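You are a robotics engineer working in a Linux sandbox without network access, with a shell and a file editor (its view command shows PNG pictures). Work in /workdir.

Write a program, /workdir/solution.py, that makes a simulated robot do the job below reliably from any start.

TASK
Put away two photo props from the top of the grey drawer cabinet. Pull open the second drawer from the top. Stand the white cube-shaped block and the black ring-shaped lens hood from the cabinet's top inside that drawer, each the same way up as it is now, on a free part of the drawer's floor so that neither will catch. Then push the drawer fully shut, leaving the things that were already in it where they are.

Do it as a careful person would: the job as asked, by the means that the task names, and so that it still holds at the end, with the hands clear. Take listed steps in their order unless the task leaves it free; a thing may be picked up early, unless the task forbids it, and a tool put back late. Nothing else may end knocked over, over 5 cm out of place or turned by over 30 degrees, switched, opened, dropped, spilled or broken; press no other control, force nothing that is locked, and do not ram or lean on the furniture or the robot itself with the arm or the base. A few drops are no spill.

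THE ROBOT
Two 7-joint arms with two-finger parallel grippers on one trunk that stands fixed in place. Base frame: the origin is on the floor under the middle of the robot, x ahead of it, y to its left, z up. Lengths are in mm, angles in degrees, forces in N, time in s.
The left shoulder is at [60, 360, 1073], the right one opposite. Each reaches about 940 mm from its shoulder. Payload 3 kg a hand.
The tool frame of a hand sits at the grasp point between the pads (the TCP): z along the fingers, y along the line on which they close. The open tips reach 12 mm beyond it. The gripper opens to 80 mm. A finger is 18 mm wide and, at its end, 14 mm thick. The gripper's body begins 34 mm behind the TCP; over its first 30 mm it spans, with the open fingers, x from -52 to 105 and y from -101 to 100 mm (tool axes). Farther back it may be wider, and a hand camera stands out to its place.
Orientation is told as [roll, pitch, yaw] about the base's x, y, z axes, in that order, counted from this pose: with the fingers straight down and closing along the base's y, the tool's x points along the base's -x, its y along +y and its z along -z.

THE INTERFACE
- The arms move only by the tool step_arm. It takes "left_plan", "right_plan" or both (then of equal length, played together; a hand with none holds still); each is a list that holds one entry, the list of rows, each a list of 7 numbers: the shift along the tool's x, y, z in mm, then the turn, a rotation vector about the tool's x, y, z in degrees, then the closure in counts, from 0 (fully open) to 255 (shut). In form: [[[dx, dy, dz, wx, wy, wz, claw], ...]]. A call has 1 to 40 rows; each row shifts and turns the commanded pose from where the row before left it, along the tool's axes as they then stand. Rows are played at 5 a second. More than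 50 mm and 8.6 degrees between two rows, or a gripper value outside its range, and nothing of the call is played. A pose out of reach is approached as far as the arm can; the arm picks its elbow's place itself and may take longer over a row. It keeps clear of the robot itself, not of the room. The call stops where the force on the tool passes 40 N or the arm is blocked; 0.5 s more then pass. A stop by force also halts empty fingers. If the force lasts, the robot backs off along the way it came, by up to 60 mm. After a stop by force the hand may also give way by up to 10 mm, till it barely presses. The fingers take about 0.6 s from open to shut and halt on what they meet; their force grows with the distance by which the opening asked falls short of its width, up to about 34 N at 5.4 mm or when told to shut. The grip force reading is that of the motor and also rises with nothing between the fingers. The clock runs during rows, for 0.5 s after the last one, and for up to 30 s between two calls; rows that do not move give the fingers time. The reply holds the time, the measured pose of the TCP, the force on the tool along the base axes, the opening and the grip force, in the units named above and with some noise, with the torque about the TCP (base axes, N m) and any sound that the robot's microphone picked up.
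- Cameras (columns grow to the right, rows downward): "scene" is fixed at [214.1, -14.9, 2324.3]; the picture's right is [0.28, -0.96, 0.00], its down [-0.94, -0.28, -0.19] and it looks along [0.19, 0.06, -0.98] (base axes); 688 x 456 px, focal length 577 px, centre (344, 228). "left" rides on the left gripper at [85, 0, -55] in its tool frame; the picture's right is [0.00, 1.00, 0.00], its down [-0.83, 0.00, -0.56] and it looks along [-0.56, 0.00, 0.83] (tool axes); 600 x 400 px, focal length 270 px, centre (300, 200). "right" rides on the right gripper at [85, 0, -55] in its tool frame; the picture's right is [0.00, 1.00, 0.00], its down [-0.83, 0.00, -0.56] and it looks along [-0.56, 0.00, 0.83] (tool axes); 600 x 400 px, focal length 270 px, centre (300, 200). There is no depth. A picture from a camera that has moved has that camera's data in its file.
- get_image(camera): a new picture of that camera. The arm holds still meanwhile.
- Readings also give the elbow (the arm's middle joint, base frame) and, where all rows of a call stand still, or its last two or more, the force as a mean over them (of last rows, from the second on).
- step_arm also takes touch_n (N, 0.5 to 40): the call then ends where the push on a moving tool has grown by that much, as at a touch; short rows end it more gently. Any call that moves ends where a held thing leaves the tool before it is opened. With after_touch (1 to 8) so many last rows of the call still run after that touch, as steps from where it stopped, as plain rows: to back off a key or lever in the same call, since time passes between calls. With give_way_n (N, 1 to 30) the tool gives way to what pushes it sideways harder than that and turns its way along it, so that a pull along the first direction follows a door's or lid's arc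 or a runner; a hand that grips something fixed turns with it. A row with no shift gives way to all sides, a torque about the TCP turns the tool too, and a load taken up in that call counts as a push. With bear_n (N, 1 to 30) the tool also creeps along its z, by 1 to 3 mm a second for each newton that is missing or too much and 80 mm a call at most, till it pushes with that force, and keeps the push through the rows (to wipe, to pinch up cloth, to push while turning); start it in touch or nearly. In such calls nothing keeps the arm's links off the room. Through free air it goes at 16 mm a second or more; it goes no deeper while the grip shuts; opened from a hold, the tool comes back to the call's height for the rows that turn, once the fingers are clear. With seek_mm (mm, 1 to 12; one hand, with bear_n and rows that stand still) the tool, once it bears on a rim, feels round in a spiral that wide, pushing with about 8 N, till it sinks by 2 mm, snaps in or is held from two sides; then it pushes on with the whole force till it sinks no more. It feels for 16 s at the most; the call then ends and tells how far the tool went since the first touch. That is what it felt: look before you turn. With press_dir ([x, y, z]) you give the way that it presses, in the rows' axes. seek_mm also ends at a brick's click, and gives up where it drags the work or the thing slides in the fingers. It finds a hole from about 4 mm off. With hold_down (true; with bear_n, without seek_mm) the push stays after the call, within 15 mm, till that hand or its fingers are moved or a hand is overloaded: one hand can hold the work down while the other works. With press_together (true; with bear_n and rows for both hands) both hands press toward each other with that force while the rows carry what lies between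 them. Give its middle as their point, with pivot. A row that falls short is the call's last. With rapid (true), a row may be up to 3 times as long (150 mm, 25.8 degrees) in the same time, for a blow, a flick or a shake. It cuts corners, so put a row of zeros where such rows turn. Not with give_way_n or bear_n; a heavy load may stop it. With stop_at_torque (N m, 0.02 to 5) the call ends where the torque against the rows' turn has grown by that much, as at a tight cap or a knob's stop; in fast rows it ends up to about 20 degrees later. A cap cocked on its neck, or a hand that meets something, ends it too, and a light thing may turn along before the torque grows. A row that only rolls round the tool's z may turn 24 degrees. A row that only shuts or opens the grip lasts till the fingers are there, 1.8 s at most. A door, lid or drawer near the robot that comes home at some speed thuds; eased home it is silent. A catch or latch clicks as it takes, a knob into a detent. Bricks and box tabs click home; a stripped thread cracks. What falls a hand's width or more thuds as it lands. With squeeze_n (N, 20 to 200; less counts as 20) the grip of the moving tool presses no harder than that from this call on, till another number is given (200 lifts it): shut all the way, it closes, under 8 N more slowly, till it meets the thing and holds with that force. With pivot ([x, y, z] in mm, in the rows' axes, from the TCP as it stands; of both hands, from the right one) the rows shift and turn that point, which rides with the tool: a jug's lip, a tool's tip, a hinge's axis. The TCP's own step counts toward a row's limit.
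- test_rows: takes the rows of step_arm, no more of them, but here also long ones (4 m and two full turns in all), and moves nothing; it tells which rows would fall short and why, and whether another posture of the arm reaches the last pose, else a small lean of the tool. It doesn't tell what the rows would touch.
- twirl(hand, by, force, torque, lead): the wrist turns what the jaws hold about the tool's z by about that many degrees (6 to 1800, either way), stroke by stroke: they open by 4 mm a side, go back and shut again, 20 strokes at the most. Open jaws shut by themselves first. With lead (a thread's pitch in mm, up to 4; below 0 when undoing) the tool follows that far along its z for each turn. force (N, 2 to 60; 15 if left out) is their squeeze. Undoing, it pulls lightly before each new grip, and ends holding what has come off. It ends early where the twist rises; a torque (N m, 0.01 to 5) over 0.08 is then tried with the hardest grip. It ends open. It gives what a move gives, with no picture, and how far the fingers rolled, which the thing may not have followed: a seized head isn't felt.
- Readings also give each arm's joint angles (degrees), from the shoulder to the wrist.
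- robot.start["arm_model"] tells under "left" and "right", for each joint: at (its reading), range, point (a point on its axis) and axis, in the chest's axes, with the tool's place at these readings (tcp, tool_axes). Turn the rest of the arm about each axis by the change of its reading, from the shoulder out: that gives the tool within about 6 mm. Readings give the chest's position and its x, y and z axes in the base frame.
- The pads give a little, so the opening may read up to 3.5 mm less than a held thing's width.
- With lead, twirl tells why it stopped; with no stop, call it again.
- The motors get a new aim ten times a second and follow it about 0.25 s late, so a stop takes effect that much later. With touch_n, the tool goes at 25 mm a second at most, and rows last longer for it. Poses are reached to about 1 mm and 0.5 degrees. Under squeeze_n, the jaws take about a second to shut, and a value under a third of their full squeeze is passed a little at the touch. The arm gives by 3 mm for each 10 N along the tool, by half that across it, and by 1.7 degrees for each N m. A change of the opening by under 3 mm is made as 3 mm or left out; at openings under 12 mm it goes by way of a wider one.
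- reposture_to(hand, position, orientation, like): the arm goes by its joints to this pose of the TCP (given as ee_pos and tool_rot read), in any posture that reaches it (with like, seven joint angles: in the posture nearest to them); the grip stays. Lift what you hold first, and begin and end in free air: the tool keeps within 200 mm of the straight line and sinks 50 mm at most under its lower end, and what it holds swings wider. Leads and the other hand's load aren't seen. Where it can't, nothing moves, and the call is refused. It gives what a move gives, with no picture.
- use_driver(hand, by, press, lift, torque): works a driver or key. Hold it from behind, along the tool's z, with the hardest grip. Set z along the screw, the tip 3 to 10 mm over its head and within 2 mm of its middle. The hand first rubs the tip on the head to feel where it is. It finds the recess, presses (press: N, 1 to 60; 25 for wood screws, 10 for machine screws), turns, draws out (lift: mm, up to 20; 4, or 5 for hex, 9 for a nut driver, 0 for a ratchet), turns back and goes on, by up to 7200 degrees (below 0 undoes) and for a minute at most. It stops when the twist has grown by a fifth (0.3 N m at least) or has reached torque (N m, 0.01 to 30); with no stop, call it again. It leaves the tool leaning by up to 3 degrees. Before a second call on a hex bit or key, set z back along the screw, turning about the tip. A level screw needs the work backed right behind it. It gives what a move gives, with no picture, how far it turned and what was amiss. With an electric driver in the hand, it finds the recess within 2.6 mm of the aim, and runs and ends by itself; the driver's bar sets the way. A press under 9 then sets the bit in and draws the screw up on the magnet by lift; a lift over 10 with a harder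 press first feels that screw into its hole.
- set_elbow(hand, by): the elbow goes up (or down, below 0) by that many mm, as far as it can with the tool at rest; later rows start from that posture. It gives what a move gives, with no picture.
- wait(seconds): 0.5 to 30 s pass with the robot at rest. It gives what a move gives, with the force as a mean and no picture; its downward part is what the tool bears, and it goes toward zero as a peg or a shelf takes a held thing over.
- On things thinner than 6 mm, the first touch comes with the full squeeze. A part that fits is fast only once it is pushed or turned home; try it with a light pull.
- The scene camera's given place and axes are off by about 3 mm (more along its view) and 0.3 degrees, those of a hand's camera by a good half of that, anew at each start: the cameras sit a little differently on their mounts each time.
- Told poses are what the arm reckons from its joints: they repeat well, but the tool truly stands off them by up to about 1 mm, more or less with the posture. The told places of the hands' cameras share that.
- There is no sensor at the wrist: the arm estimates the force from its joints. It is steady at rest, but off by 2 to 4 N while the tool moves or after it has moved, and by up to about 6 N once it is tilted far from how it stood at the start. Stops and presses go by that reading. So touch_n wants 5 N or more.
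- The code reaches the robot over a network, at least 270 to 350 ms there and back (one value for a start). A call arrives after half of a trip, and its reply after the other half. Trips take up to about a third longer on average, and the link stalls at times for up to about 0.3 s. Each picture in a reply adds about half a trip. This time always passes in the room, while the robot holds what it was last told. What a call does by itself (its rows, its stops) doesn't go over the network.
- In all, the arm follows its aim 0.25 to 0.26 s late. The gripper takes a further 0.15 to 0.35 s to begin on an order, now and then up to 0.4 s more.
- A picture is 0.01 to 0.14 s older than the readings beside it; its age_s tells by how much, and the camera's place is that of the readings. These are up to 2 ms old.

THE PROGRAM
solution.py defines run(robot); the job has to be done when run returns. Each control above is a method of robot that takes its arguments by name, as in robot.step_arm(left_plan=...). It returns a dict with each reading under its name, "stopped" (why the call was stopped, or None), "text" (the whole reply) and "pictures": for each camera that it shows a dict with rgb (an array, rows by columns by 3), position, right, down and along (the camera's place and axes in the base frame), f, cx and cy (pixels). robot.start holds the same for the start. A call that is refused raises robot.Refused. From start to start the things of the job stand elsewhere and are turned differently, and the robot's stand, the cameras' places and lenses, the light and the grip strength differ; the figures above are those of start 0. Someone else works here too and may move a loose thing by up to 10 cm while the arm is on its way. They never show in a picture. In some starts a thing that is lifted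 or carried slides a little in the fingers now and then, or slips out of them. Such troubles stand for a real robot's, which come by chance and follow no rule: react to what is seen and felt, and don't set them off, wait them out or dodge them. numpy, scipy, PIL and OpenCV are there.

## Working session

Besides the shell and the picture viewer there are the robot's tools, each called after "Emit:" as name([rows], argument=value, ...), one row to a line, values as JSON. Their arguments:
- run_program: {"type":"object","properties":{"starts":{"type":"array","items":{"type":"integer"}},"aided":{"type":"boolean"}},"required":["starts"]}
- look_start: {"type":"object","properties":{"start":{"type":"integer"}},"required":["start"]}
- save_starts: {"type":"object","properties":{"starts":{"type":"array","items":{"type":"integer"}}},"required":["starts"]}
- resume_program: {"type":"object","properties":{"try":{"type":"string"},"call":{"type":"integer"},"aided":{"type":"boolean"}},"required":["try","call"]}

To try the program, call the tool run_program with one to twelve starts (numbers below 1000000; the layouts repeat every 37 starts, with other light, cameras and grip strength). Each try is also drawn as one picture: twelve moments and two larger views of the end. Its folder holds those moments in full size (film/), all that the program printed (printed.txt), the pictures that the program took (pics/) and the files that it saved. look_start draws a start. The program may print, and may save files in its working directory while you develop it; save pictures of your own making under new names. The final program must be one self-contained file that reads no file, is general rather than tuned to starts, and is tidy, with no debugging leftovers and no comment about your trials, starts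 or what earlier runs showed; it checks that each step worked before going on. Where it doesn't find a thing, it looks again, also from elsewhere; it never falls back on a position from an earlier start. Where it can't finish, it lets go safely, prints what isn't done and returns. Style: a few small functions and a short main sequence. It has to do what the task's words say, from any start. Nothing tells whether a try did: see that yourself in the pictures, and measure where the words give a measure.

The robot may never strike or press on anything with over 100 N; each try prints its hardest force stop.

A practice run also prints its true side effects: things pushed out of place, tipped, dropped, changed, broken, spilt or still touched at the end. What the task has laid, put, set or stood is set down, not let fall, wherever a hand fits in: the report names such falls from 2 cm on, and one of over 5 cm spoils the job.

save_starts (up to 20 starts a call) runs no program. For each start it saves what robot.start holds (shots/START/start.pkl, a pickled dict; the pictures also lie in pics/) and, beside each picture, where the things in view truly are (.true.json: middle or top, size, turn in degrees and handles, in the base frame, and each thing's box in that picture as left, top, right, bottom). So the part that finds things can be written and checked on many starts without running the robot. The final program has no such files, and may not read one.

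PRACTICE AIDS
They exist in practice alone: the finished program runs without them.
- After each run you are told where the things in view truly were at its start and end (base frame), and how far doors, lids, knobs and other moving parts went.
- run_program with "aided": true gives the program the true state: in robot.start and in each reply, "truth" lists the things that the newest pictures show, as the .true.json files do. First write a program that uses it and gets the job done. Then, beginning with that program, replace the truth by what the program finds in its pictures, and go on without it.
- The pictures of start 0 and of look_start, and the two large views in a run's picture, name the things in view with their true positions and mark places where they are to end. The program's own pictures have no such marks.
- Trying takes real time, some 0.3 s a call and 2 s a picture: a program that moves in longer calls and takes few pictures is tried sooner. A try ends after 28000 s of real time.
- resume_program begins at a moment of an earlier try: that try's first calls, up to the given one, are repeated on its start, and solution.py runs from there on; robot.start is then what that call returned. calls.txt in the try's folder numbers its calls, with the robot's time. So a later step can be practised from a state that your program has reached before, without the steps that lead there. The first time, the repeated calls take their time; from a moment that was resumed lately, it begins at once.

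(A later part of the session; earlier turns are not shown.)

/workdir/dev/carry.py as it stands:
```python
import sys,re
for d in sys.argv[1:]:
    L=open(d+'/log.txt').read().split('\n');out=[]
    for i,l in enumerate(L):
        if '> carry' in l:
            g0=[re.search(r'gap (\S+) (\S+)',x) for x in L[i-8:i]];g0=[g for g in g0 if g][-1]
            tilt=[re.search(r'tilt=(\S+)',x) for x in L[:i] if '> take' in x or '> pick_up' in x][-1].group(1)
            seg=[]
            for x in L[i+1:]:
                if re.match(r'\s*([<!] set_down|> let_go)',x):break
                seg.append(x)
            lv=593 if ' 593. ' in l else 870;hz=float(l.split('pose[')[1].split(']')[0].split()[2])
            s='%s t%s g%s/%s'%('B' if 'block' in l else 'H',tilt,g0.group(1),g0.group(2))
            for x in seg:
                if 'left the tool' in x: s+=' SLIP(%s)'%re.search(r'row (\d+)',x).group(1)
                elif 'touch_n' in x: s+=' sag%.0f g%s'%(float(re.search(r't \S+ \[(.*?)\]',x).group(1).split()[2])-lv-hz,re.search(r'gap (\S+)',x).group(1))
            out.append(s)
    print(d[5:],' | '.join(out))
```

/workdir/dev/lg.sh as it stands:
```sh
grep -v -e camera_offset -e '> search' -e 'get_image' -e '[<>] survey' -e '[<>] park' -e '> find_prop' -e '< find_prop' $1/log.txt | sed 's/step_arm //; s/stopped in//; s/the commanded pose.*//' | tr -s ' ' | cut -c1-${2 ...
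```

Emit:
run_program(starts=[37,75,113,151,189,227,265,303,342,380,419,457], aided=true)

```text
start 37: the program ran to its end; ended at 246 s after 105 calls; force stops 1, the hardest at 40 N; side effects: none; picture: runs/019_start37/film.png
truly, at the start (base frame, mm): second gear cabinet drawer middle [805.0, 240.0, 609.0], slid to 0.0 (shut 0.0, open 445.0); square display block middle [532.0, 247.0, 905.0], turned -119.0 degrees; fifty-five millimetre lens hood middle [884.0, 344.0, 891.0], turned 177.0 degrees; grey card middle [696.0, 301.0, 871.0], turned -51.0 degrees; pencil middle [840.0, 517.0, 959.0], turned 105.0 degrees
truly, at the end (base frame, mm): second gear cabinet drawer middle [805.0, 240.0, 609.0], slid to -0.0 (shut 0.0, open 445.0)
truly, parts that move: second gear cabinet drawer slides from 0 (shut) to 445 (open) mm: 0 at the start, 0 to 366 on the way, -0 at the end; top gear cabinet drawer slides from 0 (shut) to 445 (open) mm: 0 at the start, 0 to 0 on the way, 0 at the end; third gear cabinet drawer slides from 0 (shut) to 445 (open) mm: 0 at the start, 0 to 0 on the way, 0 at the end; bottom gear cabinet drawer slides from 0 (shut) to 445 (open) mm: 0 at the start, 0 to 0 on the way, 0 at the end

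start 75: the program ran to its end; ended at 247 s after 102 calls; force stops 0; side effects: none; picture: runs/019_start75/film.png
truly, at the start (base frame, mm): second gear cabinet drawer middle [805.0, 310.0, 609.0], slid to 0.0 (shut 0.0, open 445.0); square display block middle [807.0, 62.0, 905.0], turned 151.0 degrees; fifty-five millimetre lens hood middle [942.0, 457.0, 891.0], turned 9.0 degrees; grey card middle [697.0, 371.0, 871.0], turned -51.0 degrees; pen middle [811.0, 600.0, 945.0], turned 46.0 degrees; pencil middle [840.0, 588.0, 959.0], turned 105.0 degrees; pen middle [804.0, 625.0, 945.0], turned -16.0 degrees; pencil middle [823.0, 649.0, 959.0], turned -74.0 degrees; pen middle [859.0, 611.0, 945.0], turned 163.0 degrees; pen pot middle [832.0, 619.0, 919.0], turned -135.0 degrees; boxed flash middle [449.0, 774.0, 1177.0], turned -42.0 degrees; marker pen middle [845.0, 629.0, 941.0], turned -28.0 degrees; top gear cabinet drawer middle [805.0, 310.0, 744.0], slid to 0.0 (shut 0.0, open 445.0); short spare divider middle [871.0, 169.0, 887.0], turned 52.0 degrees
truly, at the end (base frame, mm): second gear cabinet drawer middle [805.0, 310.0, 609.0], slid to 0.0 (shut 0.0, open 445.0)
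truly, parts that move: second gear cabinet drawer slides from 0 (shut) to 445 (open) mm: 0 at the start, 0 to 399.6 on the way, 0 at the end; top gear cabinet drawer slides from 0 (shut) to 445 (open) mm: 0 at the start, 0 to 0 on the way, 0 at the end; third gear cabinet drawer slides from 0 (shut) to 445 (open) mm: 0 at the start, 0 to 0 on the way, 0 at the end; bottom gear cabinet drawer slides from 0 (shut) to 445 (open) mm: 0 at the start, 0 to 0 on the way, 0 at the end

start 113: the program ran to its end; ended at 267 s after 102 calls; force stops 0; side effects: none; picture: runs/019_start113/film.png
truly, at the start (base frame, mm): second gear cabinet drawer middle [805.0, 311.0, 609.0], slid to 0.0 (shut 0.0, open 445.0); square display block middle [734.0, 222.0, 905.0], turned 8.0 degrees; fifty-five millimetre lens hood middle [848.0, 340.0, 891.0], turned 1.0 degrees; grey card middle [696.0, 371.0, 871.0], turned -51.0 degrees; pen middle [811.0, 600.0, 945.0], turned 46.0 degrees; pencil middle [840.0, 588.0, 959.0], turned 105.0 degrees; pen middle [803.0, 625.0, 945.0], turned -16.0 degrees; pen middle [858.0, 611.0, 945.0], turned 163.0 degrees; pencil middle [823.0, 650.0, 959.0], turned -74.0 degrees; short spare divider middle [871.0, 169.0, 887.0], turned 52.0 degrees; pen pot middle [831.0, 619.0, 919.0], turned -135.0 degrees; marker pen middle [845.0, 629.0, 941.0], turned -28.0 degrees; top gear cabinet drawer middle [805.0, 311.0, 744.0], slid to 0.0 (shut 0.0, open 445.0)
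truly, at the end (base frame, mm): second gear cabinet drawer middle [805.0, 311.0, 609.0], slid to -0.0 (shut 0.0, open 445.0)
truly, parts that move: second gear cabinet drawer slides from 0 (shut) to 445 (open) mm: 0 at the start, 0 to 397.3 on the way, -0 at the end; top gear cabinet drawer slides from 0 (shut) to 445 (open) mm: 0 at the start, 0 to 0 on the way, 0 at the end; third gear cabinet drawer slides from 0 (shut) to 445 (open) mm: 0 at the start, 0 to 0 on the way, 0 at the end; bottom gear cabinet drawer slides from 0 (shut) to 445 (open) mm: 0 at the start, 0 to 0 on the way, 0 at the end

start 151: the program ran to its end; ended at 256 s after 102 calls; force stops 0; side effects: none; picture: runs/019_start151/film.png
truly, at the start (base frame, mm): second gear cabinet drawer middle [911.0, 275.0, 609.0], slid to 0.0 (shut 0.0, open 445.0); square display block middle [867.0, 51.0, 905.0], turned -150.0 degrees; fifty-five millimetre lens hood middle [897.0, 239.0, 891.0], turned -163.0 degrees; grey card middle [803.0, 336.0, 871.0], turned -51.0 degrees; pen middle [917.0, 564.0, 945.0], turned 46.0 degrees; pencil middle [946.0, 552.0, 959.0], turned 105.0 degrees; pen middle [910.0, 590.0, 945.0], turned -16.0 degrees
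truly, at the end (base frame, mm): second gear cabinet drawer middle [911.0, 275.0, 609.0], slid to -0.0 (shut 0.0, open 445.0)
truly, parts that move: second gear cabinet drawer slides from 0 (shut) to 445 (open) mm: 0 at the start, 0 to 400.1 on the way, -0 at the end; top gear cabinet drawer slides from 0 (shut) to 445 (open) mm: 0 at the start, 0 to 0 on the way, 0 at the end; third gear cabinet drawer slides from 0 (shut) to 445 (open) mm: 0 at the start, 0 to 0 on the way, 0 at the end; bottom gear cabinet drawer slides from 0 (shut) to 445 (open) mm: 0 at the start, 0 to 0 on the way, 0 at the end

start 189: the program ran to its end; ended at 255 s after 102 calls; force stops 1, the hardest at 40 N; side effects: none; picture: runs/019_start189/film.png
truly, at the start (base frame, mm): second gear cabinet drawer middle [841.0, 275.0, 609.0], slid to 0.0 (shut 0.0, open 445.0); square display block middle [620.0, 238.0, 905.0], turned 73.0 degrees; fifty-five millimetre lens hood middle [764.0, 91.0, 891.0], turned -82.0 degrees; grey card middle [732.0, 336.0, 871.0], turned -51.0 degrees; pen middle [846.0, 564.0, 945.0], turned 46.0 degrees; pencil middle [875.0, 553.0, 959.0], turned 105.0 degrees; pen middle [839.0, 590.0, 945.0], turned -16.0 degrees; pencil middle [858.0, 614.0, 959.0], turned -74.0 degrees; pen middle [894.0, 576.0, 945.0], turned 163.0 degrees; short spare divider middle [907.0, 134.0, 887.0], turned 52.0 degrees; pen pot middle [867.0, 584.0, 919.0], turned -135.0 degrees; marker pen middle [880.0, 594.0, 941.0], turned -28.0 degrees; top gear cabinet drawer middle [841.0, 275.0, 744.0], slid to 0.0 (shut 0.0, open 445.0)
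truly, at the end (base frame, mm): second gear cabinet drawer middle [841.0, 275.0, 609.0], slid to -0.0 (shut 0.0, open 445.0)
truly, parts that move: second gear cabinet drawer slides from 0 (shut) to 445 (open) mm: 0 at the start, 0 to 396.5 on the way, -0 at the end; top gear cabinet drawer slides from 0 (shut) to 445 (open) mm: 0 at the start, 0 to 0 on the way, 0 at the end; third gear cabinet drawer slides from 0 (shut) to 445 (open) mm: 0 at the start, 0 to 0 on the way, 0 at the end; bottom gear cabinet drawer slides from 0 (shut) to 445 (open) mm: 0 at the start, 0 to 0 on the way, 0 at the end

start 227: the program ran to its end; ended at 268 s after 102 calls; force stops 0; side effects: none; picture: runs/019_start227/film.png
truly, at the start (base frame, mm): second gear cabinet drawer middle [841.0, 205.0, 609.0], slid to 0.0 (shut 0.0, open 445.0); square display block middle [680.0, 98.0, 905.0], turned 14.0 degrees; fifty-five millimetre lens hood middle [887.0, 322.0, 891.0], turned -29.0 degrees; grey card middle [732.0, 265.0, 871.0], turned -51.0 degrees; boxed flash middle [484.0, 668.0, 1177.0], turned -42.0 degrees; pen middle [846.0, 494.0, 945.0], turned 46.0 degrees; pen middle [839.0, 519.0, 945.0], turned -16.0 degrees; pencil middle [875.0, 482.0, 959.0], turned 105.0 degrees; pencil middle [858.0, 544.0, 959.0], turned -74.0 degrees; pen middle [894.0, 505.0, 945.0], turned 163.0 degrees; marker pen middle [880.0, 523.0, 941.0], turned -28.0 degrees; pen pot middle [867.0, 513.0, 919.0], turned -135.0 degrees
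truly, at the end (base frame, mm): second gear cabinet drawer middle [841.0, 205.0, 609.0], slid to -0.0 (shut 0.0, open 445.0); boxed flash middle [484.0, 668.0, 1177.0], turned -42.0 degrees
truly, parts that move: second gear cabinet drawer slides from 0 (shut) to 445 (open) mm: 0 at the start, 0 to 397.6 on the way, -0 at the end; top gear cabinet drawer slides from 0 (shut) to 445 (open) mm: 0 at the start, 0 to 0 on the way, 0 at the end; third gear cabinet drawer slides from 0 (shut) to 445 (open) mm: 0 at the start, 0 to 0 on the way, 0 at the end; bottom gear cabinet drawer slides from 0 (shut) to 445 (open) mm: 0 at the start, 0 to 0 on the way, 0 at the end

start 265: the program ran to its end; ended at 252 s after 102 calls; force stops 0; side effects: none; picture: runs/019_start265/film.png
truly, at the start (base frame, mm): second gear cabinet drawer middle [805.0, 310.0, 609.0], slid to 0.0 (shut 0.0, open 445.0); square display block middle [592.0, 269.0, 905.0], turned 38.0 degrees; fifty-five millimetre lens hood middle [950.0, 431.0, 891.0], turned 166.0 degrees; grey card middle [697.0, 371.0, 871.0], turned -51.0 degrees
truly, at the end (base frame, mm): second gear cabinet drawer middle [805.0, 310.0, 609.0], slid to -0.0 (shut 0.0, open 445.0)
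truly, parts that move: second gear cabinet drawer slides from 0 (shut) to 445 (open) mm: 0 at the start, 0 to 398.7 on the way, -0 at the end; top gear cabinet drawer slides from 0 (shut) to 445 (open) mm: 0 at the start, 0 to 0 on the way, 0 at the end; third gear cabinet drawer slides from 0 (shut) to 445 (open) mm: 0 at the start, 0 to 0 on the way, 0 at the end; bottom gear cabinet drawer slides from 0 (shut) to 445 (open) mm: 0 at the start, 0 to 0 on the way, 0 at the end

start 303: the program ran to its end; ended at 265 s after 102 calls; force stops 0; side effects: none; picture: runs/019_start303/film.png
truly, at the start (base frame, mm): second gear cabinet drawer middle [841.0, 346.0, 609.0], slid to 0.0 (shut 0.0, open 445.0); square display block middle [897.0, 358.0, 905.0], turned -127.0 degrees; fifty-five millimetre lens hood middle [821.0, 520.0, 891.0], turned 48.0 degrees; grey card middle [732.0, 407.0, 871.0], turned -51.0 degrees
truly, at the end (base frame, mm): second gear cabinet drawer middle [841.0, 346.0, 609.0], slid to 0.0 (shut 0.0, open 445.0)
truly, parts that move: second gear cabinet drawer slides from 0 (shut) to 445 (open) mm: 0 at the start, 0 to 396.7 on the way, 0 at the end; top gear cabinet drawer slides from 0 (shut) to 445 (open) mm: 0 at the start, 0 to 0 on the way, 0 at the end; third gear cabinet drawer slides from 0 (shut) to 445 (open) mm: 0 at the start, 0 to 0 on the way, 0 at the end; bottom gear cabinet drawer slides from 0 (shut) to 445 (open) mm: 0 at the start, 0 to 0 on the way, 0 at the end

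start 342: the program ran to its end; ended at 261 s after 102 calls; force stops 0; side effects: none; picture: runs/019_start342/film.png
truly, at the start (base frame, mm): second gear cabinet drawer middle [805.0, 311.0, 609.0], slid to 0.0 (shut 0.0, open 445.0); square display block middle [776.0, 248.0, 905.0], turned -122.0 degrees; fifty-five millimetre lens hood middle [860.0, 431.0, 891.0], turned 122.0 degrees; grey card middle [696.0, 371.0, 871.0], turned -51.0 degrees
truly, at the end (base frame, mm): second gear cabinet drawer middle [805.0, 311.0, 609.0], slid to 0.0 (shut 0.0, open 445.0)
truly, parts that move: second gear cabinet drawer slides from 0 (shut) to 445 (open) mm: 0 at the start, 0 to 397.5 on the way, 0 at the end; top gear cabinet drawer slides from 0 (shut) to 445 (open) mm: 0 at the start, 0 to 0 on the way, 0 at the end; third gear cabinet drawer slides from 0 (shut) to 445 (open) mm: 0 at the start, 0 to 0 on the way, 0 at the end; bottom gear cabinet drawer slides from 0 (shut) to 445 (open) mm: 0 at the start, 0 to 0 on the way, 0 at the end

start 380: the program ran to its end; ended at 253 s after 102 calls; force stops 0; side effects: none; picture: runs/019_start380/film.png
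truly, at the start (base frame, mm): second gear cabinet drawer middle [841.0, 275.0, 609.0], slid to 0.0 (shut 0.0, open 445.0); square display block middle [802.0, 48.0, 905.0], turned 146.0 degrees; fifty-five millimetre lens hood middle [835.0, 463.0, 891.0], turned -38.0 degrees; grey card middle [732.0, 336.0, 871.0], turned -51.0 degrees; pen middle [846.0, 564.0, 945.0], turned 46.0 degrees; pencil middle [875.0, 553.0, 959.0], turned 105.0 degrees; pen middle [839.0, 590.0, 945.0], turned -16.0 degrees; short spare divider middle [907.0, 134.0, 887.0], turned 52.0 degrees; pencil middle [858.0, 614.0, 959.0], turned -74.0 degrees; pen middle [894.0, 576.0, 945.0], turned 163.0 degrees; top gear cabinet drawer middle [841.0, 275.0, 744.0], slid to 0.0 (shut 0.0, open 445.0); pen pot middle [867.0, 584.0, 919.0], turned -135.0 degrees; marker pen middle [880.0, 594.0, 941.0], turned -28.0 degrees
truly, at the end (base frame, mm): second gear cabinet drawer middle [841.0, 275.0, 609.0], slid to 0.0 (shut 0.0, open 445.0)
truly, parts that move: second gear cabinet drawer slides from 0 (shut) to 445 (open) mm: 0 at the start, 0 to 398.2 on the way, 0 at the end; top gear cabinet drawer slides from 0 (shut) to 445 (open) mm: 0 at the start, 0 to 0 on the way, 0 at the end; third gear cabinet drawer slides from 0 (shut) to 445 (open) mm: 0 at the start, 0 to 0 on the way, 0 at the end; bottom gear cabinet drawer slides from 0 (shut) to 445 (open) mm: 0 at the start, 0 to 0 on the way, 0 at the end

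start 419: the program ran to its end; ended at 319 s after 123 calls; force stops 0; side effects: none; picture: runs/019_start419/film.png
truly, at the start (base frame, mm): second gear cabinet drawer middle [841.0, 275.0, 609.0], slid to 0.0 (shut 0.0, open 445.0); square display block middle [726.0, 145.0, 905.0], turned -85.0 degrees; fifty-five millimetre lens hood middle [963.0, 463.0, 891.0], turned 55.0 degrees; grey card middle [732.0, 336.0, 871.0], turned -51.0 degrees; pen middle [846.0, 564.0, 945.0], turned 46.0 degrees; pencil middle [875.0, 553.0, 959.0], turned 105.0 degrees
truly, at the end (base frame, mm): second gear cabinet drawer middle [841.0, 275.0, 609.0], slid to 0.0 (shut 0.0, open 445.0)
truly, parts that move: second gear cabinet drawer slides from 0 (shut) to 445 (open) mm: 0 at the start, 0 to 397.4 on the way, 0 at the end; top gear cabinet drawer slides from 0 (shut) to 445 (open) mm: 0 at the start, 0 to 0 on the way, 0 at the end; third gear cabinet drawer slides from 0 (shut) to 445 (open) mm: 0 at the start, 0 to 0 on the way, 0 at the end; bottom gear cabinet drawer slides from 0 (shut) to 445 (open) mm: 0 at the start, 0 to 0 on the way, 0 at the end

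start 457: the program ran to its end; ended at 370 s after 145 calls; force stops 0; side effects: none; picture: runs/019_start457/film.png
truly, at the start (base frame, mm): second gear cabinet drawer middle [805.0, 310.0, 609.0], slid to 0.0 (shut 0.0, open 445.0); square display block middle [923.0, 54.0, 905.0], turned -119.0 degrees; fifty-five millimetre lens hood middle [751.0, 238.0, 891.0], turned 71.0 degrees; grey card middle [697.0, 371.0, 871.0], turned -51.0 degrees; short spare divider middle [871.0, 169.0, 887.0], turned 52.0 degrees; pen middle [811.0, 600.0, 945.0], turned 46.0 degrees; pencil middle [840.0, 588.0, 959.0], turned 105.0 degrees
truly, at the end (base frame, mm): second gear cabinet drawer middle [805.0, 310.0, 609.0], slid to -0.0 (shut 0.0, open 445.0)
truly, parts that move: second gear cabinet drawer slides from 0 (shut) to 445 (open) mm: 0 at the start, 0 to 398.5 on the way, -0 at the end; top gear cabinet drawer slides from 0 (shut) to 445 (open) mm: 0 at the start, 0 to 0 on the way, 0 at the end; third gear cabinet drawer slides from 0 (shut) to 445 (open) mm: 0 at the start, 0 to 0 on the way, 0 at the end; bottom gear cabinet drawer slides from 0 (shut) to 445 (open) mm: 0 at the start, 0 to 0 on the way, 0 at the end
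white block: there is no clear way to carry it
white block: stopped in row 15 (left hand): the arm was blocked; the commanded pose is now the measured one
```

```bash
cd /workdir && for s in 37 189; do echo == $s; grep -n -B7 -A3 "force on the tool pass\|40 N\|passed" runs/019_start$s/log.txt | cut -c1-260 | head -40; done; python dev/carry.py runs/019*
```

```text
== 37
37-       > run_drawer left 110
38-         #14 step_arm l 8 {'give_way_n': 8, 'touch_n': 20} t 30.0 [-109.9   -0.   626.3] F [3.6, 1.0, 0.3] gap 11.8 26.7 q [ 72  74 -27  90 -60  47  65]  
39-            TRUE handle [-107.8   -0.3  625. ] frame yaw 44.84
40-       < run_drawer None cpu 0.0
41-       #15 step_arm l 2  t 32.1 [-109.9   -0.   626.3] F [-0.4, 0.1, 0.3] gap 16.7 0.0 q [ 72  74 -27  90 -60  47  65]  
42-       #16 step_arm l 3  t 33.8 [-112.5   -0.6  627.3] F [-0.1, -0.2, 0.9] gap 16.7 0.1 q [ 65  66 -24  96 -61  30  62]  
43-       #17 step_arm l 2 {'give_way_n': 4} t 35.4 [-111.8   -0.8  628. ] F [1.0, 1.1, 3.0] gap 13.3 1.7 q [ 65  66 -24  96 -61  30  62]  
44:       #18 step_arm l 2 {'give_way_n': 4} t 36.8 [-111.3   -0.9  628.4] F [0.2, 0.5, 0.1] gap 11.8 27.5 q [ 65  66 -24  96 -61  30  62] stopped in row 1 (left hand): the force on the tool passed its limit at 40 N (the readings are from after the stop); the 
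45-     < roll_on_handle None cpu 0.0
46-     #19 test_rows l  row 2, 3 (row 2: the arm would meet the robot's body; short by 35.0 mm and 0.0 degrees; another posture of the arm reaches the last pose)
47-     #20 test_rows l  row 2, 3 (row 2: the arm would meet the robot's body; short by 24.0 mm and 0.0 degrees; another posture of the arm reaches the last pose)
== 189
37-       > run_drawer left 110
38-         #14 step_arm l 8 {'give_way_n': 8, 'touch_n': 20} t 29.2 [-108.4    0.8  625.4] F [2.5, 3.4, 1.7] gap 11.8 20.2 q [ 71  76 -31  90 -60  41  64]  
39-            TRUE handle [-105.2    1.6  625. ] frame yaw 44.84
40-       < run_drawer None cpu 0.0
41-       #15 step_arm l 2  t 30.9 [-111.6   -0.3  625.8] F [0.0, 0.3, 2.0] gap 16.7 0.1 q [ 71  76 -31  90 -60  42  64]  
42-       #16 step_arm l 3  t 32.3 [-110.8    0.6  625.7] F [-0.5, 1.4, 1.8] gap 16.9 0.1 q [ 63  69 -28  95 -60  25  60]  
43-       #17 step_arm l 2 {'give_way_n': 4} t 33.7 [-110.     0.4  627. ] F [0.0, 3.3, 4.2] gap 13.7 2.0 q [ 63  69 -28  95 -60  26  60]  
44:       #18 step_arm l 2 {'give_way_n': 4} t 35.0 [-109.4    0.3  627.7] F [-1.1, 1.2, 2.0] gap 12.0 19.9 q [ 63  68 -28  95 -60  26  60] stopped in row 1 (left hand): the force on the tool passed its limit at 40 N (the readings are from after the stop); the
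45-     < roll_on_handle None cpu 0.0
46-     #19 test_rows l  
47-     > run_drawer left 400
019_start113 B t0 g69.9/24.5 sag0 g69.9 | H t0 g68.6/23.9 sag5 g65.6
019_start151 B t30 g69.8/38.2 sag-1 g69.8 | H t-20 g70.9/38.3 sag-1 g70.9
019_start189 B t0 g69.9/19.8 sag-0 g69.9 | H t0 g70.5/19.8 sag-0 g70.5
019_start227 B t0 g69.8/43.2 sag-0 g69.8 | H t-20 g70.6/43.4 sag2 g69.1
019_start265 B t0 g69.9/34.1 sag23 g72.1 | H t-30 g71.0/33.7 sag-1 g71.0
019_start303 B t30 g69.9/39.1 sag-0 g69.9 | H t0 g70.7/38.8 sag-0 g70.7
019_start342 B t0 g69.9/25.0 sag-0 g69.9 | H t10 g70.5/24.5 sag-1 g70.5
019_start37 B t10 g69.9/27.2 sag-0 g69.9 | H t10 g68.0/27.1 sag5 g66.1
019_start380 B t10 g70.0/42.2 sag0 g70.0 | H t0 g68.0/41.6 sag-0 g67.5
019_start419 B t0 g70.0/30.5 sag-0 g70.0 | H t-46 g69.8/30.6 sag2 g69.5 | H t0 g71.0/30.6 sag-1 g71.0
019_start457 B t38 g69.9/44.0 | B t-38 g69.9/44.3 | B t0 g69.9/43.5 sag-1 g69.9 | H t0 g69.1/43.8 sag-0 g69.1
019_start75 B t30 g69.9/33.7 sag0 g69.9 | H t-30 g68.4/34.0 sag7 g65.7
```

```bash
cd /workdir && sh dev/lg.sh runs/019_start457 230 | grep -n -A22 "> take Plan" | head -90
```

```text
72: > take Plan(m=5.4 left tilt=38 place=[ 132.3 -263.8 870. 285.9] spot=[255. 30. 870. 285.9]) white block
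73- #41 l 14 t 94.8 [ 131.4 -260.4 995.2] F [-0.7, 0.4, -1.1] gap 79.9 0.2 q [ 26 70 -22 33 33 43 -21] 
74- > look_again left white block [ 132.3 -263.8 870. 285.9]
75- < search (0.59,[ 131.8 -268. 870. 15.3]) cpu 0.1
76- < look_again [ 131.8 -268. 870. 285.3] cpu 0.2
77- #43 l 1 t 96.7 [ 130. -262.6 981.8] F [-1.7, 2.8, 0.3] gap 79.9 0.0 q [ 26 72 -21 31 34 42 -22] 
78- #44 l 11 {'touch_n': 7} t 100.1 [ 130. -262.7 928.4] F [-2.5, 3.2, 0.5] gap 79.9 0.1 q [ 18 76 2 30 8 36 -17] 
79- #45 l 2 t 103.0 [ 130.6 -262.7 928.3] F [-3.3, 2.1, 1.7] gap 69.9 44.0 q [ 18 78 2 28 8 38 -16] 
80- TRUE square displ [ 130.9 -264.9 905. ] yaw 15.7 tilt 0
81- < take pose[-5.4 0. 58.3] cpu 0.2
82- > carry left white block pose[-5.4 0. 58.3] [255. 30. 870. 285.9]
83- ! carry Trouble('there is no clear way to carry it')
84- > let_go left white block
85- #46 l 40 {'touch_n': 7} t 104.7 [ 130.8 -262.8 928.4] F [-4.0, 3.1, 1.8] gap 69.9 44.1 q [ 18 79 3 25 8 39 -16] row 4 (left hand): the force on the tool changed by as much as was asked; 
86- TRUE square displ [ 131.6 -264.2 905. ] yaw 15.7 tilt 0
87- #47 l 2 t 106.2 [ 130.8 -262.8 928.3] F [-3.1, 3.2, 0.5] gap 79.9 0.1 q [ 18 79 3 25 8 39 -16] 
88- TRUE square displ [ 130.9 -264.9 905. ] yaw 15.7 tilt 0
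89- #48 l 4 {'touch_n': 10} t 108.4 [ 131.2 -263.6 962.3] F [-1.3, 2.6, -0.4] gap 79.9 0.1 q [ 17 74 7 29 3 40 -15] 
90- < let_go None cpu 0.0
91- #49 l 15 t 112.8 [-104.5 267.3 1218.7] F [-3.1, 0.1, -0.6] gap 79.9 0.2 q [ 21 -40 -2 134 -2 86 64] 
92- #50 reposture_to l 0 t 115.4 [-103.6 266.4 1220.2] F [-1.4, 0.2, -1.0] gap 79.9 0.0 q [ 47 -44 -20 133 -14 88 78] 
93- #51 l 7 t 117.8 [-134.2 141.5 943. ] F [0.0, -0.8, -1.7] gap 79.9 0.1 q [ 62 -5 -38 143 15 47 58] 
94- #53 l 5 t 121.0 [-131.7 -59.4 946.2] F [-2.2, -1.4, -0.8] gap 79.9 0.0 q [ 58 29 -33 101 34 63 55] 
--
105: > take Plan(m=-2.2 left tilt=-38 place=[ 132.7 -265.3 870. 105.3] spot=[255. 30. 870. 105.3]) white block
106- #61 l 32 t 145.1 [ 133.2 -260.1 993.9] F [-2.1, 3.2, -0.3] gap 79.9 0.0 q [ 9 72 29 34 -24 41 -187] 
107- > look_again left white block [ 132.7 -265.3 870. 105.3]
108- < search (0.90,[ 131.6 -265.7 870. 15.8]) cpu 0.1
109- < look_again [ 131.6 -265.7 870. 105.8] cpu 0.2
110- #63 l 1 t 147.1 [ 129.3 -261.3 981.8] F [-0.9, 1.8, -0.2] gap 79.9 0.3 q [ 9 72 29 34 -24 40 -186] 
111- #64 l 11 {'touch_n': 7} t 150.9 [ 130.8 -261.1 927.3] F [-2.3, 1.3, 0.4] gap 79.9 0.0 q [ 9 77 28 33 -25 36 -187] 
112- #65 l 2 t 153.0 [ 130.7 -260.6 927. ] F [-1.6, 2.6, -0.3] gap 69.9 44.3 q [ 9 76 28 34 -25 36 -186] 
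113- TRUE square displ [ 131.6 -264.2 905. ] yaw 15.7 tilt 0
114- < take pose[ 5.2 0. 57. ] cpu 0.2
115- > carry left white block pose[ 5.2 0. 57. ] [255. 30. 870. 105.3]
116- #66 l 15 t 157.4 [252. 35.8 966.8] F [-1.1, 3.0, -1.5] gap 69.9 44.1 q [ -50 46 54 105 -36 16 -194] row 15 (left hand): the arm was blocked; 
117- TRUE square displ [253.3 32.2 945. ] yaw 15.7 tilt 0
118- ! carry Trouble(' row 15 (left hand): the arm was blocked; 
119- > let_go left white block
120- #67 l 40 {'touch_n': 7} t 158.9 [251.6 35.6 962.5] F [-1.0, 2.4, -1.4] gap 69.9 43.9 q [ -50 46 53 105 -36 16 -193] row 4 (left hand): the arm was blocked (forearm on something outside); 
121- TRUE square displ [252.6 31.5 941. ] yaw 15.7 tilt 0
122- #68 l 2 t 160.6 [250.7 35.6 962.5] F [-0.9, 2.9, 0.5] gap 79.9 0.1 q [ -50 46 53 105 -36 16 -194] 
123- TRUE square displ [240.6 33.6 906. ] yaw 30.7 tilt 2
124- #69 l 4 {'touch_n': 10} t 161.8 [251.7 35.1 963.7] F [-0.2, 2.0, -0.6] gap 79.9 0.1 q [ -50 46 53 105 -36 16 -193] row 2 (left hand): the arm was blocked; 
125- < let_go None cpu 0.0
126- #70 l 4 t 164.3 [ 252.3 34.6 1119.7] F [-1.6, -0.3, -1.5] gap 79.9 0.0 q [ -59 38 69 100 -28 32 -196] 
127- #71 reposture_to l 0 t 171.8 [-103.7 266.2 1220.3] F [-1.1, -1.4, -0.5] gap 79.9 0.0 q [ 48 -44 -21 133 -14 89 78] 
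--
140: > take Plan(m=153.0 left tilt=0 place=[243.3 33.4 870. 209.4] spot=[-73.6 92. 593. 20. ]) white block
141- #82 l 19 t 203.9 [241.9 33.7 986.5] F [-2.1, -0.8, 0.5] gap 79.9 0.1 q [ 30 45 -42 75 30 71 -118] 
142- > look_again left white block [243.3 33.4 870. 209.4]
143- < search (0.75,[238.9 30.4 870. 31.7]) cpu 0.1
144- < look_again [238.9 30.4 870. 211.7] cpu 0.2
145- #84 l 1 t 205.8 [239.6 30.2 978.3] F [-1.8, 0.5, -0.1] gap 79.9 0.0 q [ 30 45 -42 76 30 70 -116] 
146- #85 l 12 {'touch_n': 7} t 209.0 [238.8 30.5 922.6] F [-2.1, -0.5, 0.5] gap 79.9 0.0 q [ 30 48 -39 79 32 64 -117] 
147- #86 l 2 t 211.0 [238.5 30.2 922.5] F [-2.0, -0.1, 0.1] gap 69.9 43.5 q [ 30 49 -40 78 33 64 -118] 
148- TRUE square displ [240.6 32.2 906. ] yaw 30.7 tilt 2
149- < take pose[ 0.4 0. 52.5] cpu 0.2
150- > carry left white block pose[ 0.4 0. 52.5] [-73.6 92. 593. 20. ]
151- #87 l 38 t 219.5 [-72.2 92.9 678.5] F [-1.2, -1.5, -2.9] gap 69.9 44.4 q [ 81 65 -49 121 84 43 38] 
152- TRUE square displ [-74.5 91.7 662. ] yaw 18.7 tilt 1
153- < carry bool cpu 0.1
154- > set_down left pose[ 0.4 0. 52.5] [-73.6 92. 593. 20. ]
155- #88 l 15 {'touch_n': 7} t 223.1 [-73.4 92.6 644.4] F [-1.0, -0.9, -1.6] gap 69.9 44.2 q [ 78 68 -45 117 86 41 37] row 14 (left hand): the force on the tool changed by as much as was asked; 
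156- TRUE square displ [-75.9 91.8 628. ] yaw 19.7 tilt 1
157- #89 l 2 t 224.7 [-73.2 92.5 644.5] F [-0.7, -0.5, 0.7] gap 79.9 0.0 q [ 78 68 -45 117 86 41 37] 
158- TRUE square displ [-75.2 91. 628. ] yaw 19.7 tilt 0
159- #90 l 7 t 227.0 [-72.3 92.8 719.8] F [0.0, -0.7, -2.1] gap 79.9 0.1 q [ 83 60 -53 124 79 44 39] 
160- < set_down None cpu 0.0
161- #91 l 12 t 230.3 [-103.9 264.9 1219.5] F [-0.9, -1.1, 0.1] gap 79.9 0.0 q [ 135 57 -143 131 31 98 28] 
162- #92 reposture_to l 0 t 234.9 [-104.1 266.3 1219.8] F [-0.4, -1.0, -0.8] gap 79.9 0.0 q [ 48 -44 -20 133 -14 89 78] 
--
175: > take Plan(m=146.8 left tilt=0 place=[142.9 -12.5 870. 285. ] spot=[-169.6 72. 593. 40. ]) lens hood
176- #103 l 11 t 263.2 [141.7 -11.6 965.5] F [-3.6, -0.6, -0.4] gap 79.9 0.0 q [ 40 40 -39 86 27 64 -34] 
177- > look_again left lens hood [142.9 -12.5 870. 285. ]
178- < search (0.78,[141.5 -13.3 870. 0. ]) cpu 0.0
179- < look_again [141.5 -13.3 870. 285. ] cpu 0.1
180- #105 l 1 t 264.9 [142.1 -14. 955.3] F [-0.1, -0.2, -0.9] gap 79.9 0.0 q [ 40 40 -39 86 27 63 -34] 
181- #106 l 12 {'touch_n': 7} t 268.1 [141.9 -13.3 899.3] F [-1.4, -0.3, 2.2] gap 79.9 0.1 q [ 39 44 -36 88 29 57 -36] 
182- #107 l 2 t 270.3 [142. -13.2 899.4] F [-1.3, -0.4, 2.3] gap 69.1 43.8 q [ 39 44 -36 88 29 57 -36] 
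183- TRUE fifty-five m [141.4 -12.5 891. ] yaw 26.7 tilt 0
184- < take pose[ 0. 0. 29.4] cpu 0.1
185- > carry left lens hood pose[ 0. 0. 29.4] [-169.6 72. 593. 40. ]
186- #108 l 30 t 277.3 [-169.8 71.9 656.6] F [-0.8, 1.3, 1.0] gap 69.1 43.7 q [ 78 57 -34 120 75 30 70] 
187- TRUE fifty-five m [-170.1 71.7 649. ] yaw 50.7 tilt 0
188- < carry bool cpu 0.0
189- > set_down left pose[ 0. 0. 29.4] [-169.6 72. 593. 40. ]
190- #109 l 15 {'touch_n': 7} t 280.9 [-169.4 71.4 622.1] F [-1.9, 0.3, 1.5] gap 69.1 43.9 q [ 75 62 -31 116 77 28 68] row 14 (left hand): the force on the tool changed by as much as was asked; 
191- TRUE fifty-five m [-170.1 71.7 614. ] yaw 51.7 tilt 0
192- #110 l 2 t 282.3 [-169.4 71.4 622.1] F [-2.1, 0.1, 1.1] gap 79.9 0.0 q [ 75 62 -31 116 77 28 68] 
```

```bash
cd /workdir && ls runs/019_start457/film runs/019_start457/pics; grep -n "#66\|#67\|#69" runs/019_start457/log.txt | cut -c1-420; sh dev/lg.sh runs/019_start265 230 | grep -n -A22 "> take Plan" | head -24; cat dev/rp.py | head -40
```

```text
runs/019_start457/film:
00_0s.png
01_17s.png
02_34s.png
03_65s.png
04_82s.png
05_106s.png
06_128s.png
07_162s.png
08_204s.png
09_263s.png
10_314s.png
11_370s.png

runs/019_start457/pics:
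000_left.json
000_left.png
000_right.json
000_right.png
000_scene.json
000_scene.png
005_left.json
005_left.png
008_left.json
008_left.png
010_left.json
010_left.png
013_left.json
013_left.png
038_left.json
038_left.png
043_left.json
043_left.png
045_left.json
045_left.png
048_left.json
048_left.png
051_left.json
051_left.png
056_left.json
056_left.png
069_left.json
069_left.png
072_left.json
072_left.png
074_left.json
074_left.png
077_left.json
077_left.png
082_left.json
082_left.png
096_left.json
096_left.png
098_left.json
098_left.png
100_left.json
100_left.png
103_left.json
103_left.png
108_left.json
108_left.png
121_left.json
121_left.png
123_left.json
123_left.png
125_left.json
125_left.png
127_left.json
127_left.png
133_left.json
133_left.png
146_left.json
146_left.png
148_left.json
148_left.png
150_left.json
150_left.png
152_left.json
152_left.png
157_left.json
157_left.png
177_left.json
177_left.png
168:     #66 step_arm l 15  t 157.4 [252.   35.8 966.8] F [-1.1, 3.0, -1.5] gap 69.9 44.1 q [ -50   46   54  105  -36   16 -194] stopped in row 15 (left hand): the arm was blocked; the commanded pose is now the measured one 
172:     #67 step_arm l 40 {'touch_n': 7} t 158.9 [251.6  35.6 962.5] F [-1.0, 2.4, -1.4] gap 69.9 43.9 q [ -50   46   53  105  -36   16 -193] stopped in row 4 (left hand): the arm was blocked (forearm on something outside); the commanded pose is now the measured one 
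176:     #69 step_arm l 4 {'touch_n': 10} t 161.8 [251.7  35.1 963.7] F [-0.2, 2.0, -0.6] gap 79.9 0.1 q [ -50   46   53  105  -36   16 -193] stopped in row 2 (left hand): the arm was blocked; the commanded pose is now the measured one 
70: > take Plan(m=149.5 left tilt=0 place=[ 52. 123.9 870. -6.8] spot=[-74. 42. 593. 0.]) white block
71- #39 l 7 t 96.0 [ 51.7 122.8 987.5] F [-0.1, 2.0, -0.6] gap 79.9 0.0 q [ 69 9 -60 126 11 50 40] 
72- > look_again left white block [ 52. 123.9 870. -6.8]
73- < search (0.86,[ 53.1 122.7 870. 83.4]) cpu 0.1
74- < look_again [ 53.1 122.7 870. -6.6] cpu 0.2
75- #41 l 1 t 97.6 [ 53. 123.1 978. ] F [-0.1, 1.1, 1.9] gap 79.9 0.0 q [ 68 10 -60 126 11 49 40] 
76- #42 l 12 {'touch_n': 7} t 100.8 [ 52.9 123. 922.5] F [-0.6, 0.6, 1.5] gap 79.9 0.0 q [ 62 18 -53 128 21 43 33] 
77- #43 l 2 t 102.6 [ 52.8 123.4 922.7] F [-0.6, 2.0, 1.1] gap 69.9 34.1 q [ 62 18 -53 128 21 43 33] 
78- TRUE square displ [ 52.1 123.7 905. ] yaw 82.9 tilt 0
79- < take pose[-0.3 0. 52.7] cpu 0.2
80- > carry left white block pose[-0.3 0. 52.7] [-74. 42. 593. 0.]
81- #44 l 15 t 106.5 [-74.4 41.1 680.9] F [-1.1, 2.2, -1.7] gap 69.9 33.8 q [ 55 51 -25 115 50 25 36] 
82- TRUE square displ [-75.3 41.9 663. ] yaw 89.9 tilt 0
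83- < carry bool cpu 0.0
84- > set_down left pose[-0.3 0. 52.7] [-74. 42. 593. 0.]
85- #45 l 15 {'touch_n': 7} t 108.5 [-73.3 40.9 669. ] F [-1.0, 2.0, 0.3] gap 72.1 0.0 q [ 54 53 -24 114 51 24 36] row 6 (left hand): the force on the tool changed by as much as was asked; 
86- TRUE square displ [-76. 42.6 628. ] yaw 88.9 tilt 0
87- #46 l 2 t 110.6 [-73.3 41.2 669.2] F [-0.5, 1.6, 0.9] gap 79.9 0.0 q [ 54 53 -24 114 51 24 36] 
88- TRUE square displ [-75.3 41.9 628. ] yaw 88.9 tilt 0
89- #47 l 5 t 112.6 [-73.8 42.1 719.9] F [-0.7, 1.9, 0.2] gap 79.9 0.0 q [ 57 46 -28 118 47 27 38] 
90- < set_down None cpu 0.0
91- #48 l 13 t 116.1 [-106.7 267.5 1219.6] F [-0.2, 1.4, -0.6] gap 79.9 0.0 q [ 64 -50 -30 133 -22 92 88] 
92- #49 reposture_to l 0 t 117.5 [-104.4 267. 1220.1] F [-0.5, 2.5, 0.5] gap 79.9 0.1 q [ 48 -44 -20 133 -14 89 78] 
--
import sys,time,json,pickle,glob,os;sys.path.insert(0,'/workdir/dev')
from prog import *
import geo,prog
np.set_printoptions(precision=1,suppress=True,linewidth=200)
def load(d):
    d=d.rstrip('/')+'/';st=pickle.load(open(d+'state.pkl','rb'))
    files=[f for f in sorted(glob.glob(d+'pics/*.png')) if not os.path.basename(f).startswith('000_')]
    assert len(files)==len(st['pics']),(len(files),len(st['pics']))
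    for f,p in zip(files,st['pics']):
        p['file']=f;p['off']=0
    return st
def view(p,frame=None): return View(geo.load(p['file']),p['frame'] if frame is None else frame)
def truth(p,key='all'):
    out={};inv=np.linalg.inv(p['frame']);yaw=np.degrees(np.arctan2(p['frame'][1,0],p['frame'][0,0]))
    for prop,name in((BLOCK,'square display block'),(HOOD,'fifty-five millimetre lens hood')):
        t=p['all'].get(name)
        if t: out[prop]=np.r_[carried(inv,np.array([t['centre']],float))[0]-(0,0,prop.height/2),0 if prop.round else (t['yaw']-yaw)%90]
    return out
def surveys(st):
    P=[p for p in st['pics'] if 'survey' in p['by']]
    return [P[i:i+4] for i in range(0,len(P)-3,4)]
def rebuild(st):
    room=Room()
    for P in surveys(st):
        room.frame=P[0]['frame'];room.pulled=P[0]['pulled']
        V=[view(p) for p in P];views={FLOOR:V[:2],TOP:V[2:]}
        places=find_props(room,views)
        waiting=[p for p in PROPS if p not in places or not stands_free(room,p,places[p])]
        note_things(room,views,places,waiting[0] if waiting else None)
        yield room,views,places,waiting,P
def picture(room,views):
    ims=[]
    for lv,area in((FLOOR,room.drawer_area()),(TOP,TOP_AREA)):
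        for v in views[lv]:
            im=cv2.cvtColor(np.nan_to_num(np.exp(v.at(cells(area,lv)))-8).clip(0,255).astype(np.uint8),cv2.COLOR_GRAY2BGR)
            for p in room.things[lv]:
                m=p.map==0;e=m&~ndimage.binary_erosion(m)
                im[e]=(0,0,255) if p.top-lv==TALL else (0,255,255) if p.top-lv==LOW[lv] else (0,255,0)
            ims.append(np.pad(im,((0,230-im.shape[0]),(0,2),(0,0))))
    return np.hstack(ims)
```

View /workdir/runs/019_start457/film.png

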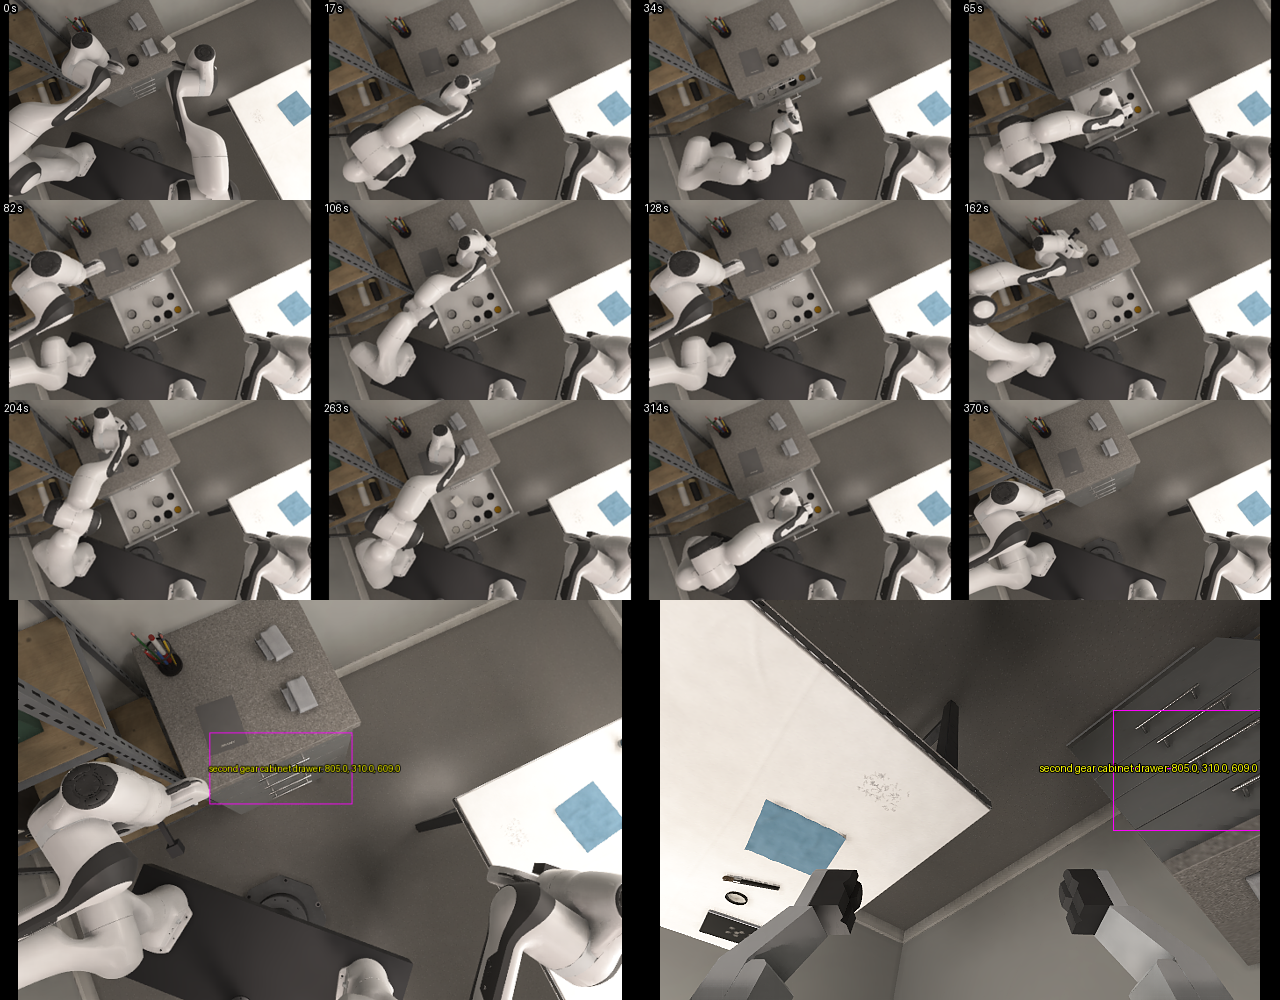

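View /workdir/runs/019_start457/film/07_162s.png

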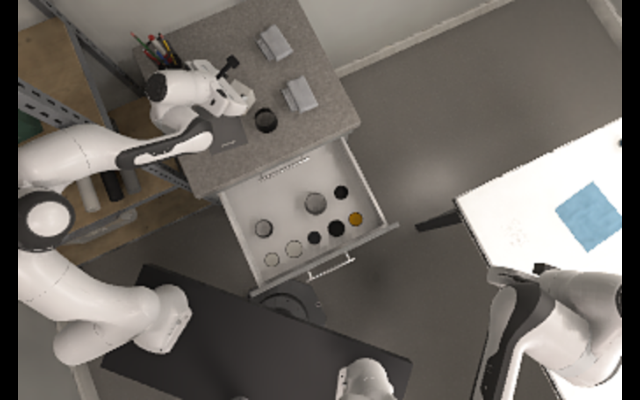

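```bash
cd /workdir && cat dev/t10.py | head -60; ls shots | tr '\n' ' '; cat runs/019_start457/calls.txt | sed -n '70,80p' | cut -c1-200
```

```text
# offline planner test on saved layouts with maps from a real run
import sys,time,json,pickle,glob;sys.path.insert(0,'dev')
from prog import *
import geo,prog
np.set_printoptions(precision=1,suppress=True,linewidth=200)
d='runs/009_start0/'
st=pickle.load(open(d+'state.pkl','rb'))
P=[geo.load(f) for f in sorted(glob.glob(d+'pics/*_left.png'))]
V=[View(p,st['frame']) for p in P]
r0=Room();r0.frame=st['frame'];r0.pulled=st['pulled']
_,dcov=map_things(V[2:4],r0.drawer_area(),FLOOR,{})
known={e:find_prop(e,V[4:6],TOP_AREA,TOP)[1] for e in (BLOCK,HOOD)}
tdark,tcov=map_things(V[4:6],TOP_AREA,TOP,known);tcov[:30,:30]=0;tdark[:30,:30]=0
EASE=[]
class Rb: pass
def setup(s):
    S=pickle.load(open(f'shots/{s}/start.pkl','rb'))
    T=sum([json.load(open(f'shots/{s}/pics/000_{c}.true.json'))['things'] for c in ['scene','left','right']],[])
    H=[t for t in T if t['name'].startswith('second')][0]['handles'][0]
    room=Room();room.frame=flat((H[0],H[1],0),45);inv=np.linalg.inv(room.frame)
    pl={}
    for prop,key in((BLOCK,'block'),(HOOD,'fifty-five millimetre lens')):
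        t=[t for t in T if key in t['name']]
        if t: pl[prop]=np.r_[carried(inv,np.array([t[0]['centre']],float))[0,:2],TOP,(t[0]['yaw']-45)%90 if not prop.round else 0]
    rb=Rb();rb.start=S
    return room,Arm(rb,'left',room),Arm(rb,'right',room),pl,H
def put(arm,joints):
    pose=arm.room.frame@arm.chain(joints)[0]
    arm.reply=dict(arm.reply);arm.reply[arm.side+'_ee_pos']=pose[:3,3];arm.reply[arm.side+'_joint angles']=joints
    arm.reply[arm.side+'_tool_rot']=Rotation.from_matrix(pose[:3,:3]@np.diag([-1.,1,-1])).as_euler('xyz',degrees=True)
def fake(arm):
    def move(path,**k):
        r=arm.follow(arm.joints(),path)
        if r[1]<0: raise Trouble('ik')
        EASE.append(r[1])
        put(arm,r[0])
    def rep(hand,position,orientation,like):
        g=np.linalg.inv(arm.room.frame)@tool(position,orientation[2])
        like=np.array(like,float);put(arm,arm.follow(like,line(arm.chain(like)[0],g))[0]);arm.reply['stopped']=None;return arm.reply
    arm.robot=Rb();arm.robot.reposture_to=rep
    arm.move=move;arm.play=lambda path,**k:put(arm,arm.follow(arm.joints(),path)[0]);arm.look=lambda:None
def maps(room,pl,wanted):
    a=room.drawer_area();n=cells(a,0).shape[0]
    cov=np.vstack([dcov,np.zeros((50,dcov.shape[1]),bool)])[:n]
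    room.things[FLOOR]=[Patch(a,cov,FLOOR,LOW[FLOOR])]+[Patch(a,footprint(p,x,a),FLOOR,p.height) for p,x in pl.items() if x[2]==FLOOR]
    room.things[TOP]=[Patch(TOP_AREA,tcov,TOP,LOW[TOP]),Patch(TOP_AREA,ndimage.binary_dilation(tdark,iterations=4),TOP,TALL)]+[Patch(TOP_AREA,footprint(p,x,TOP_AREA),TOP,p.height) for p,x in pl.items() if x[2]==TOP and p is not wanted]
def trial(s,change=None,pulled=None):
    room,L,R,pl,H=setup(s);fake(L);fake(R)
    if change: change(pl)
    out=[]
    R.rest();L.rest()
    room.pulled=pulled or min(400,10*int((35+(H[0]-172)*2**.5-297)/10))
    print(s,H[:2],room.pulled)
    for prop,other in((BLOCK,HOOD),(HOOD,None)):
        if prop not in pl: continue
        for k in range(4):
            maps(room,pl,prop);survey(L,0);t=time.time()
            plan=plan_move(L,R,prop,pl[prop],other,[])
            if plan is None: print('   FAIL',prop.name,round(time.time()-t,1));return False
            hold=hold_of(prop,plan.tilt)
0 1 10 11 12 13 14 15 16 17 18 19 2 20 21 22 23 24 25 3 4 5 6 7 8 9 70 164.3 s step_arm
71 171.8 s reposture_to
72 174.1 s step_arm
73 174.5 s get_image
74 176.6 s step_arm
75 176.9 s get_image
76 179.8 s step_arm
77 180.2 s get_image
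78 182.2 s step_arm
79 182.6 s get_image
80 184.3 s step_arm
```

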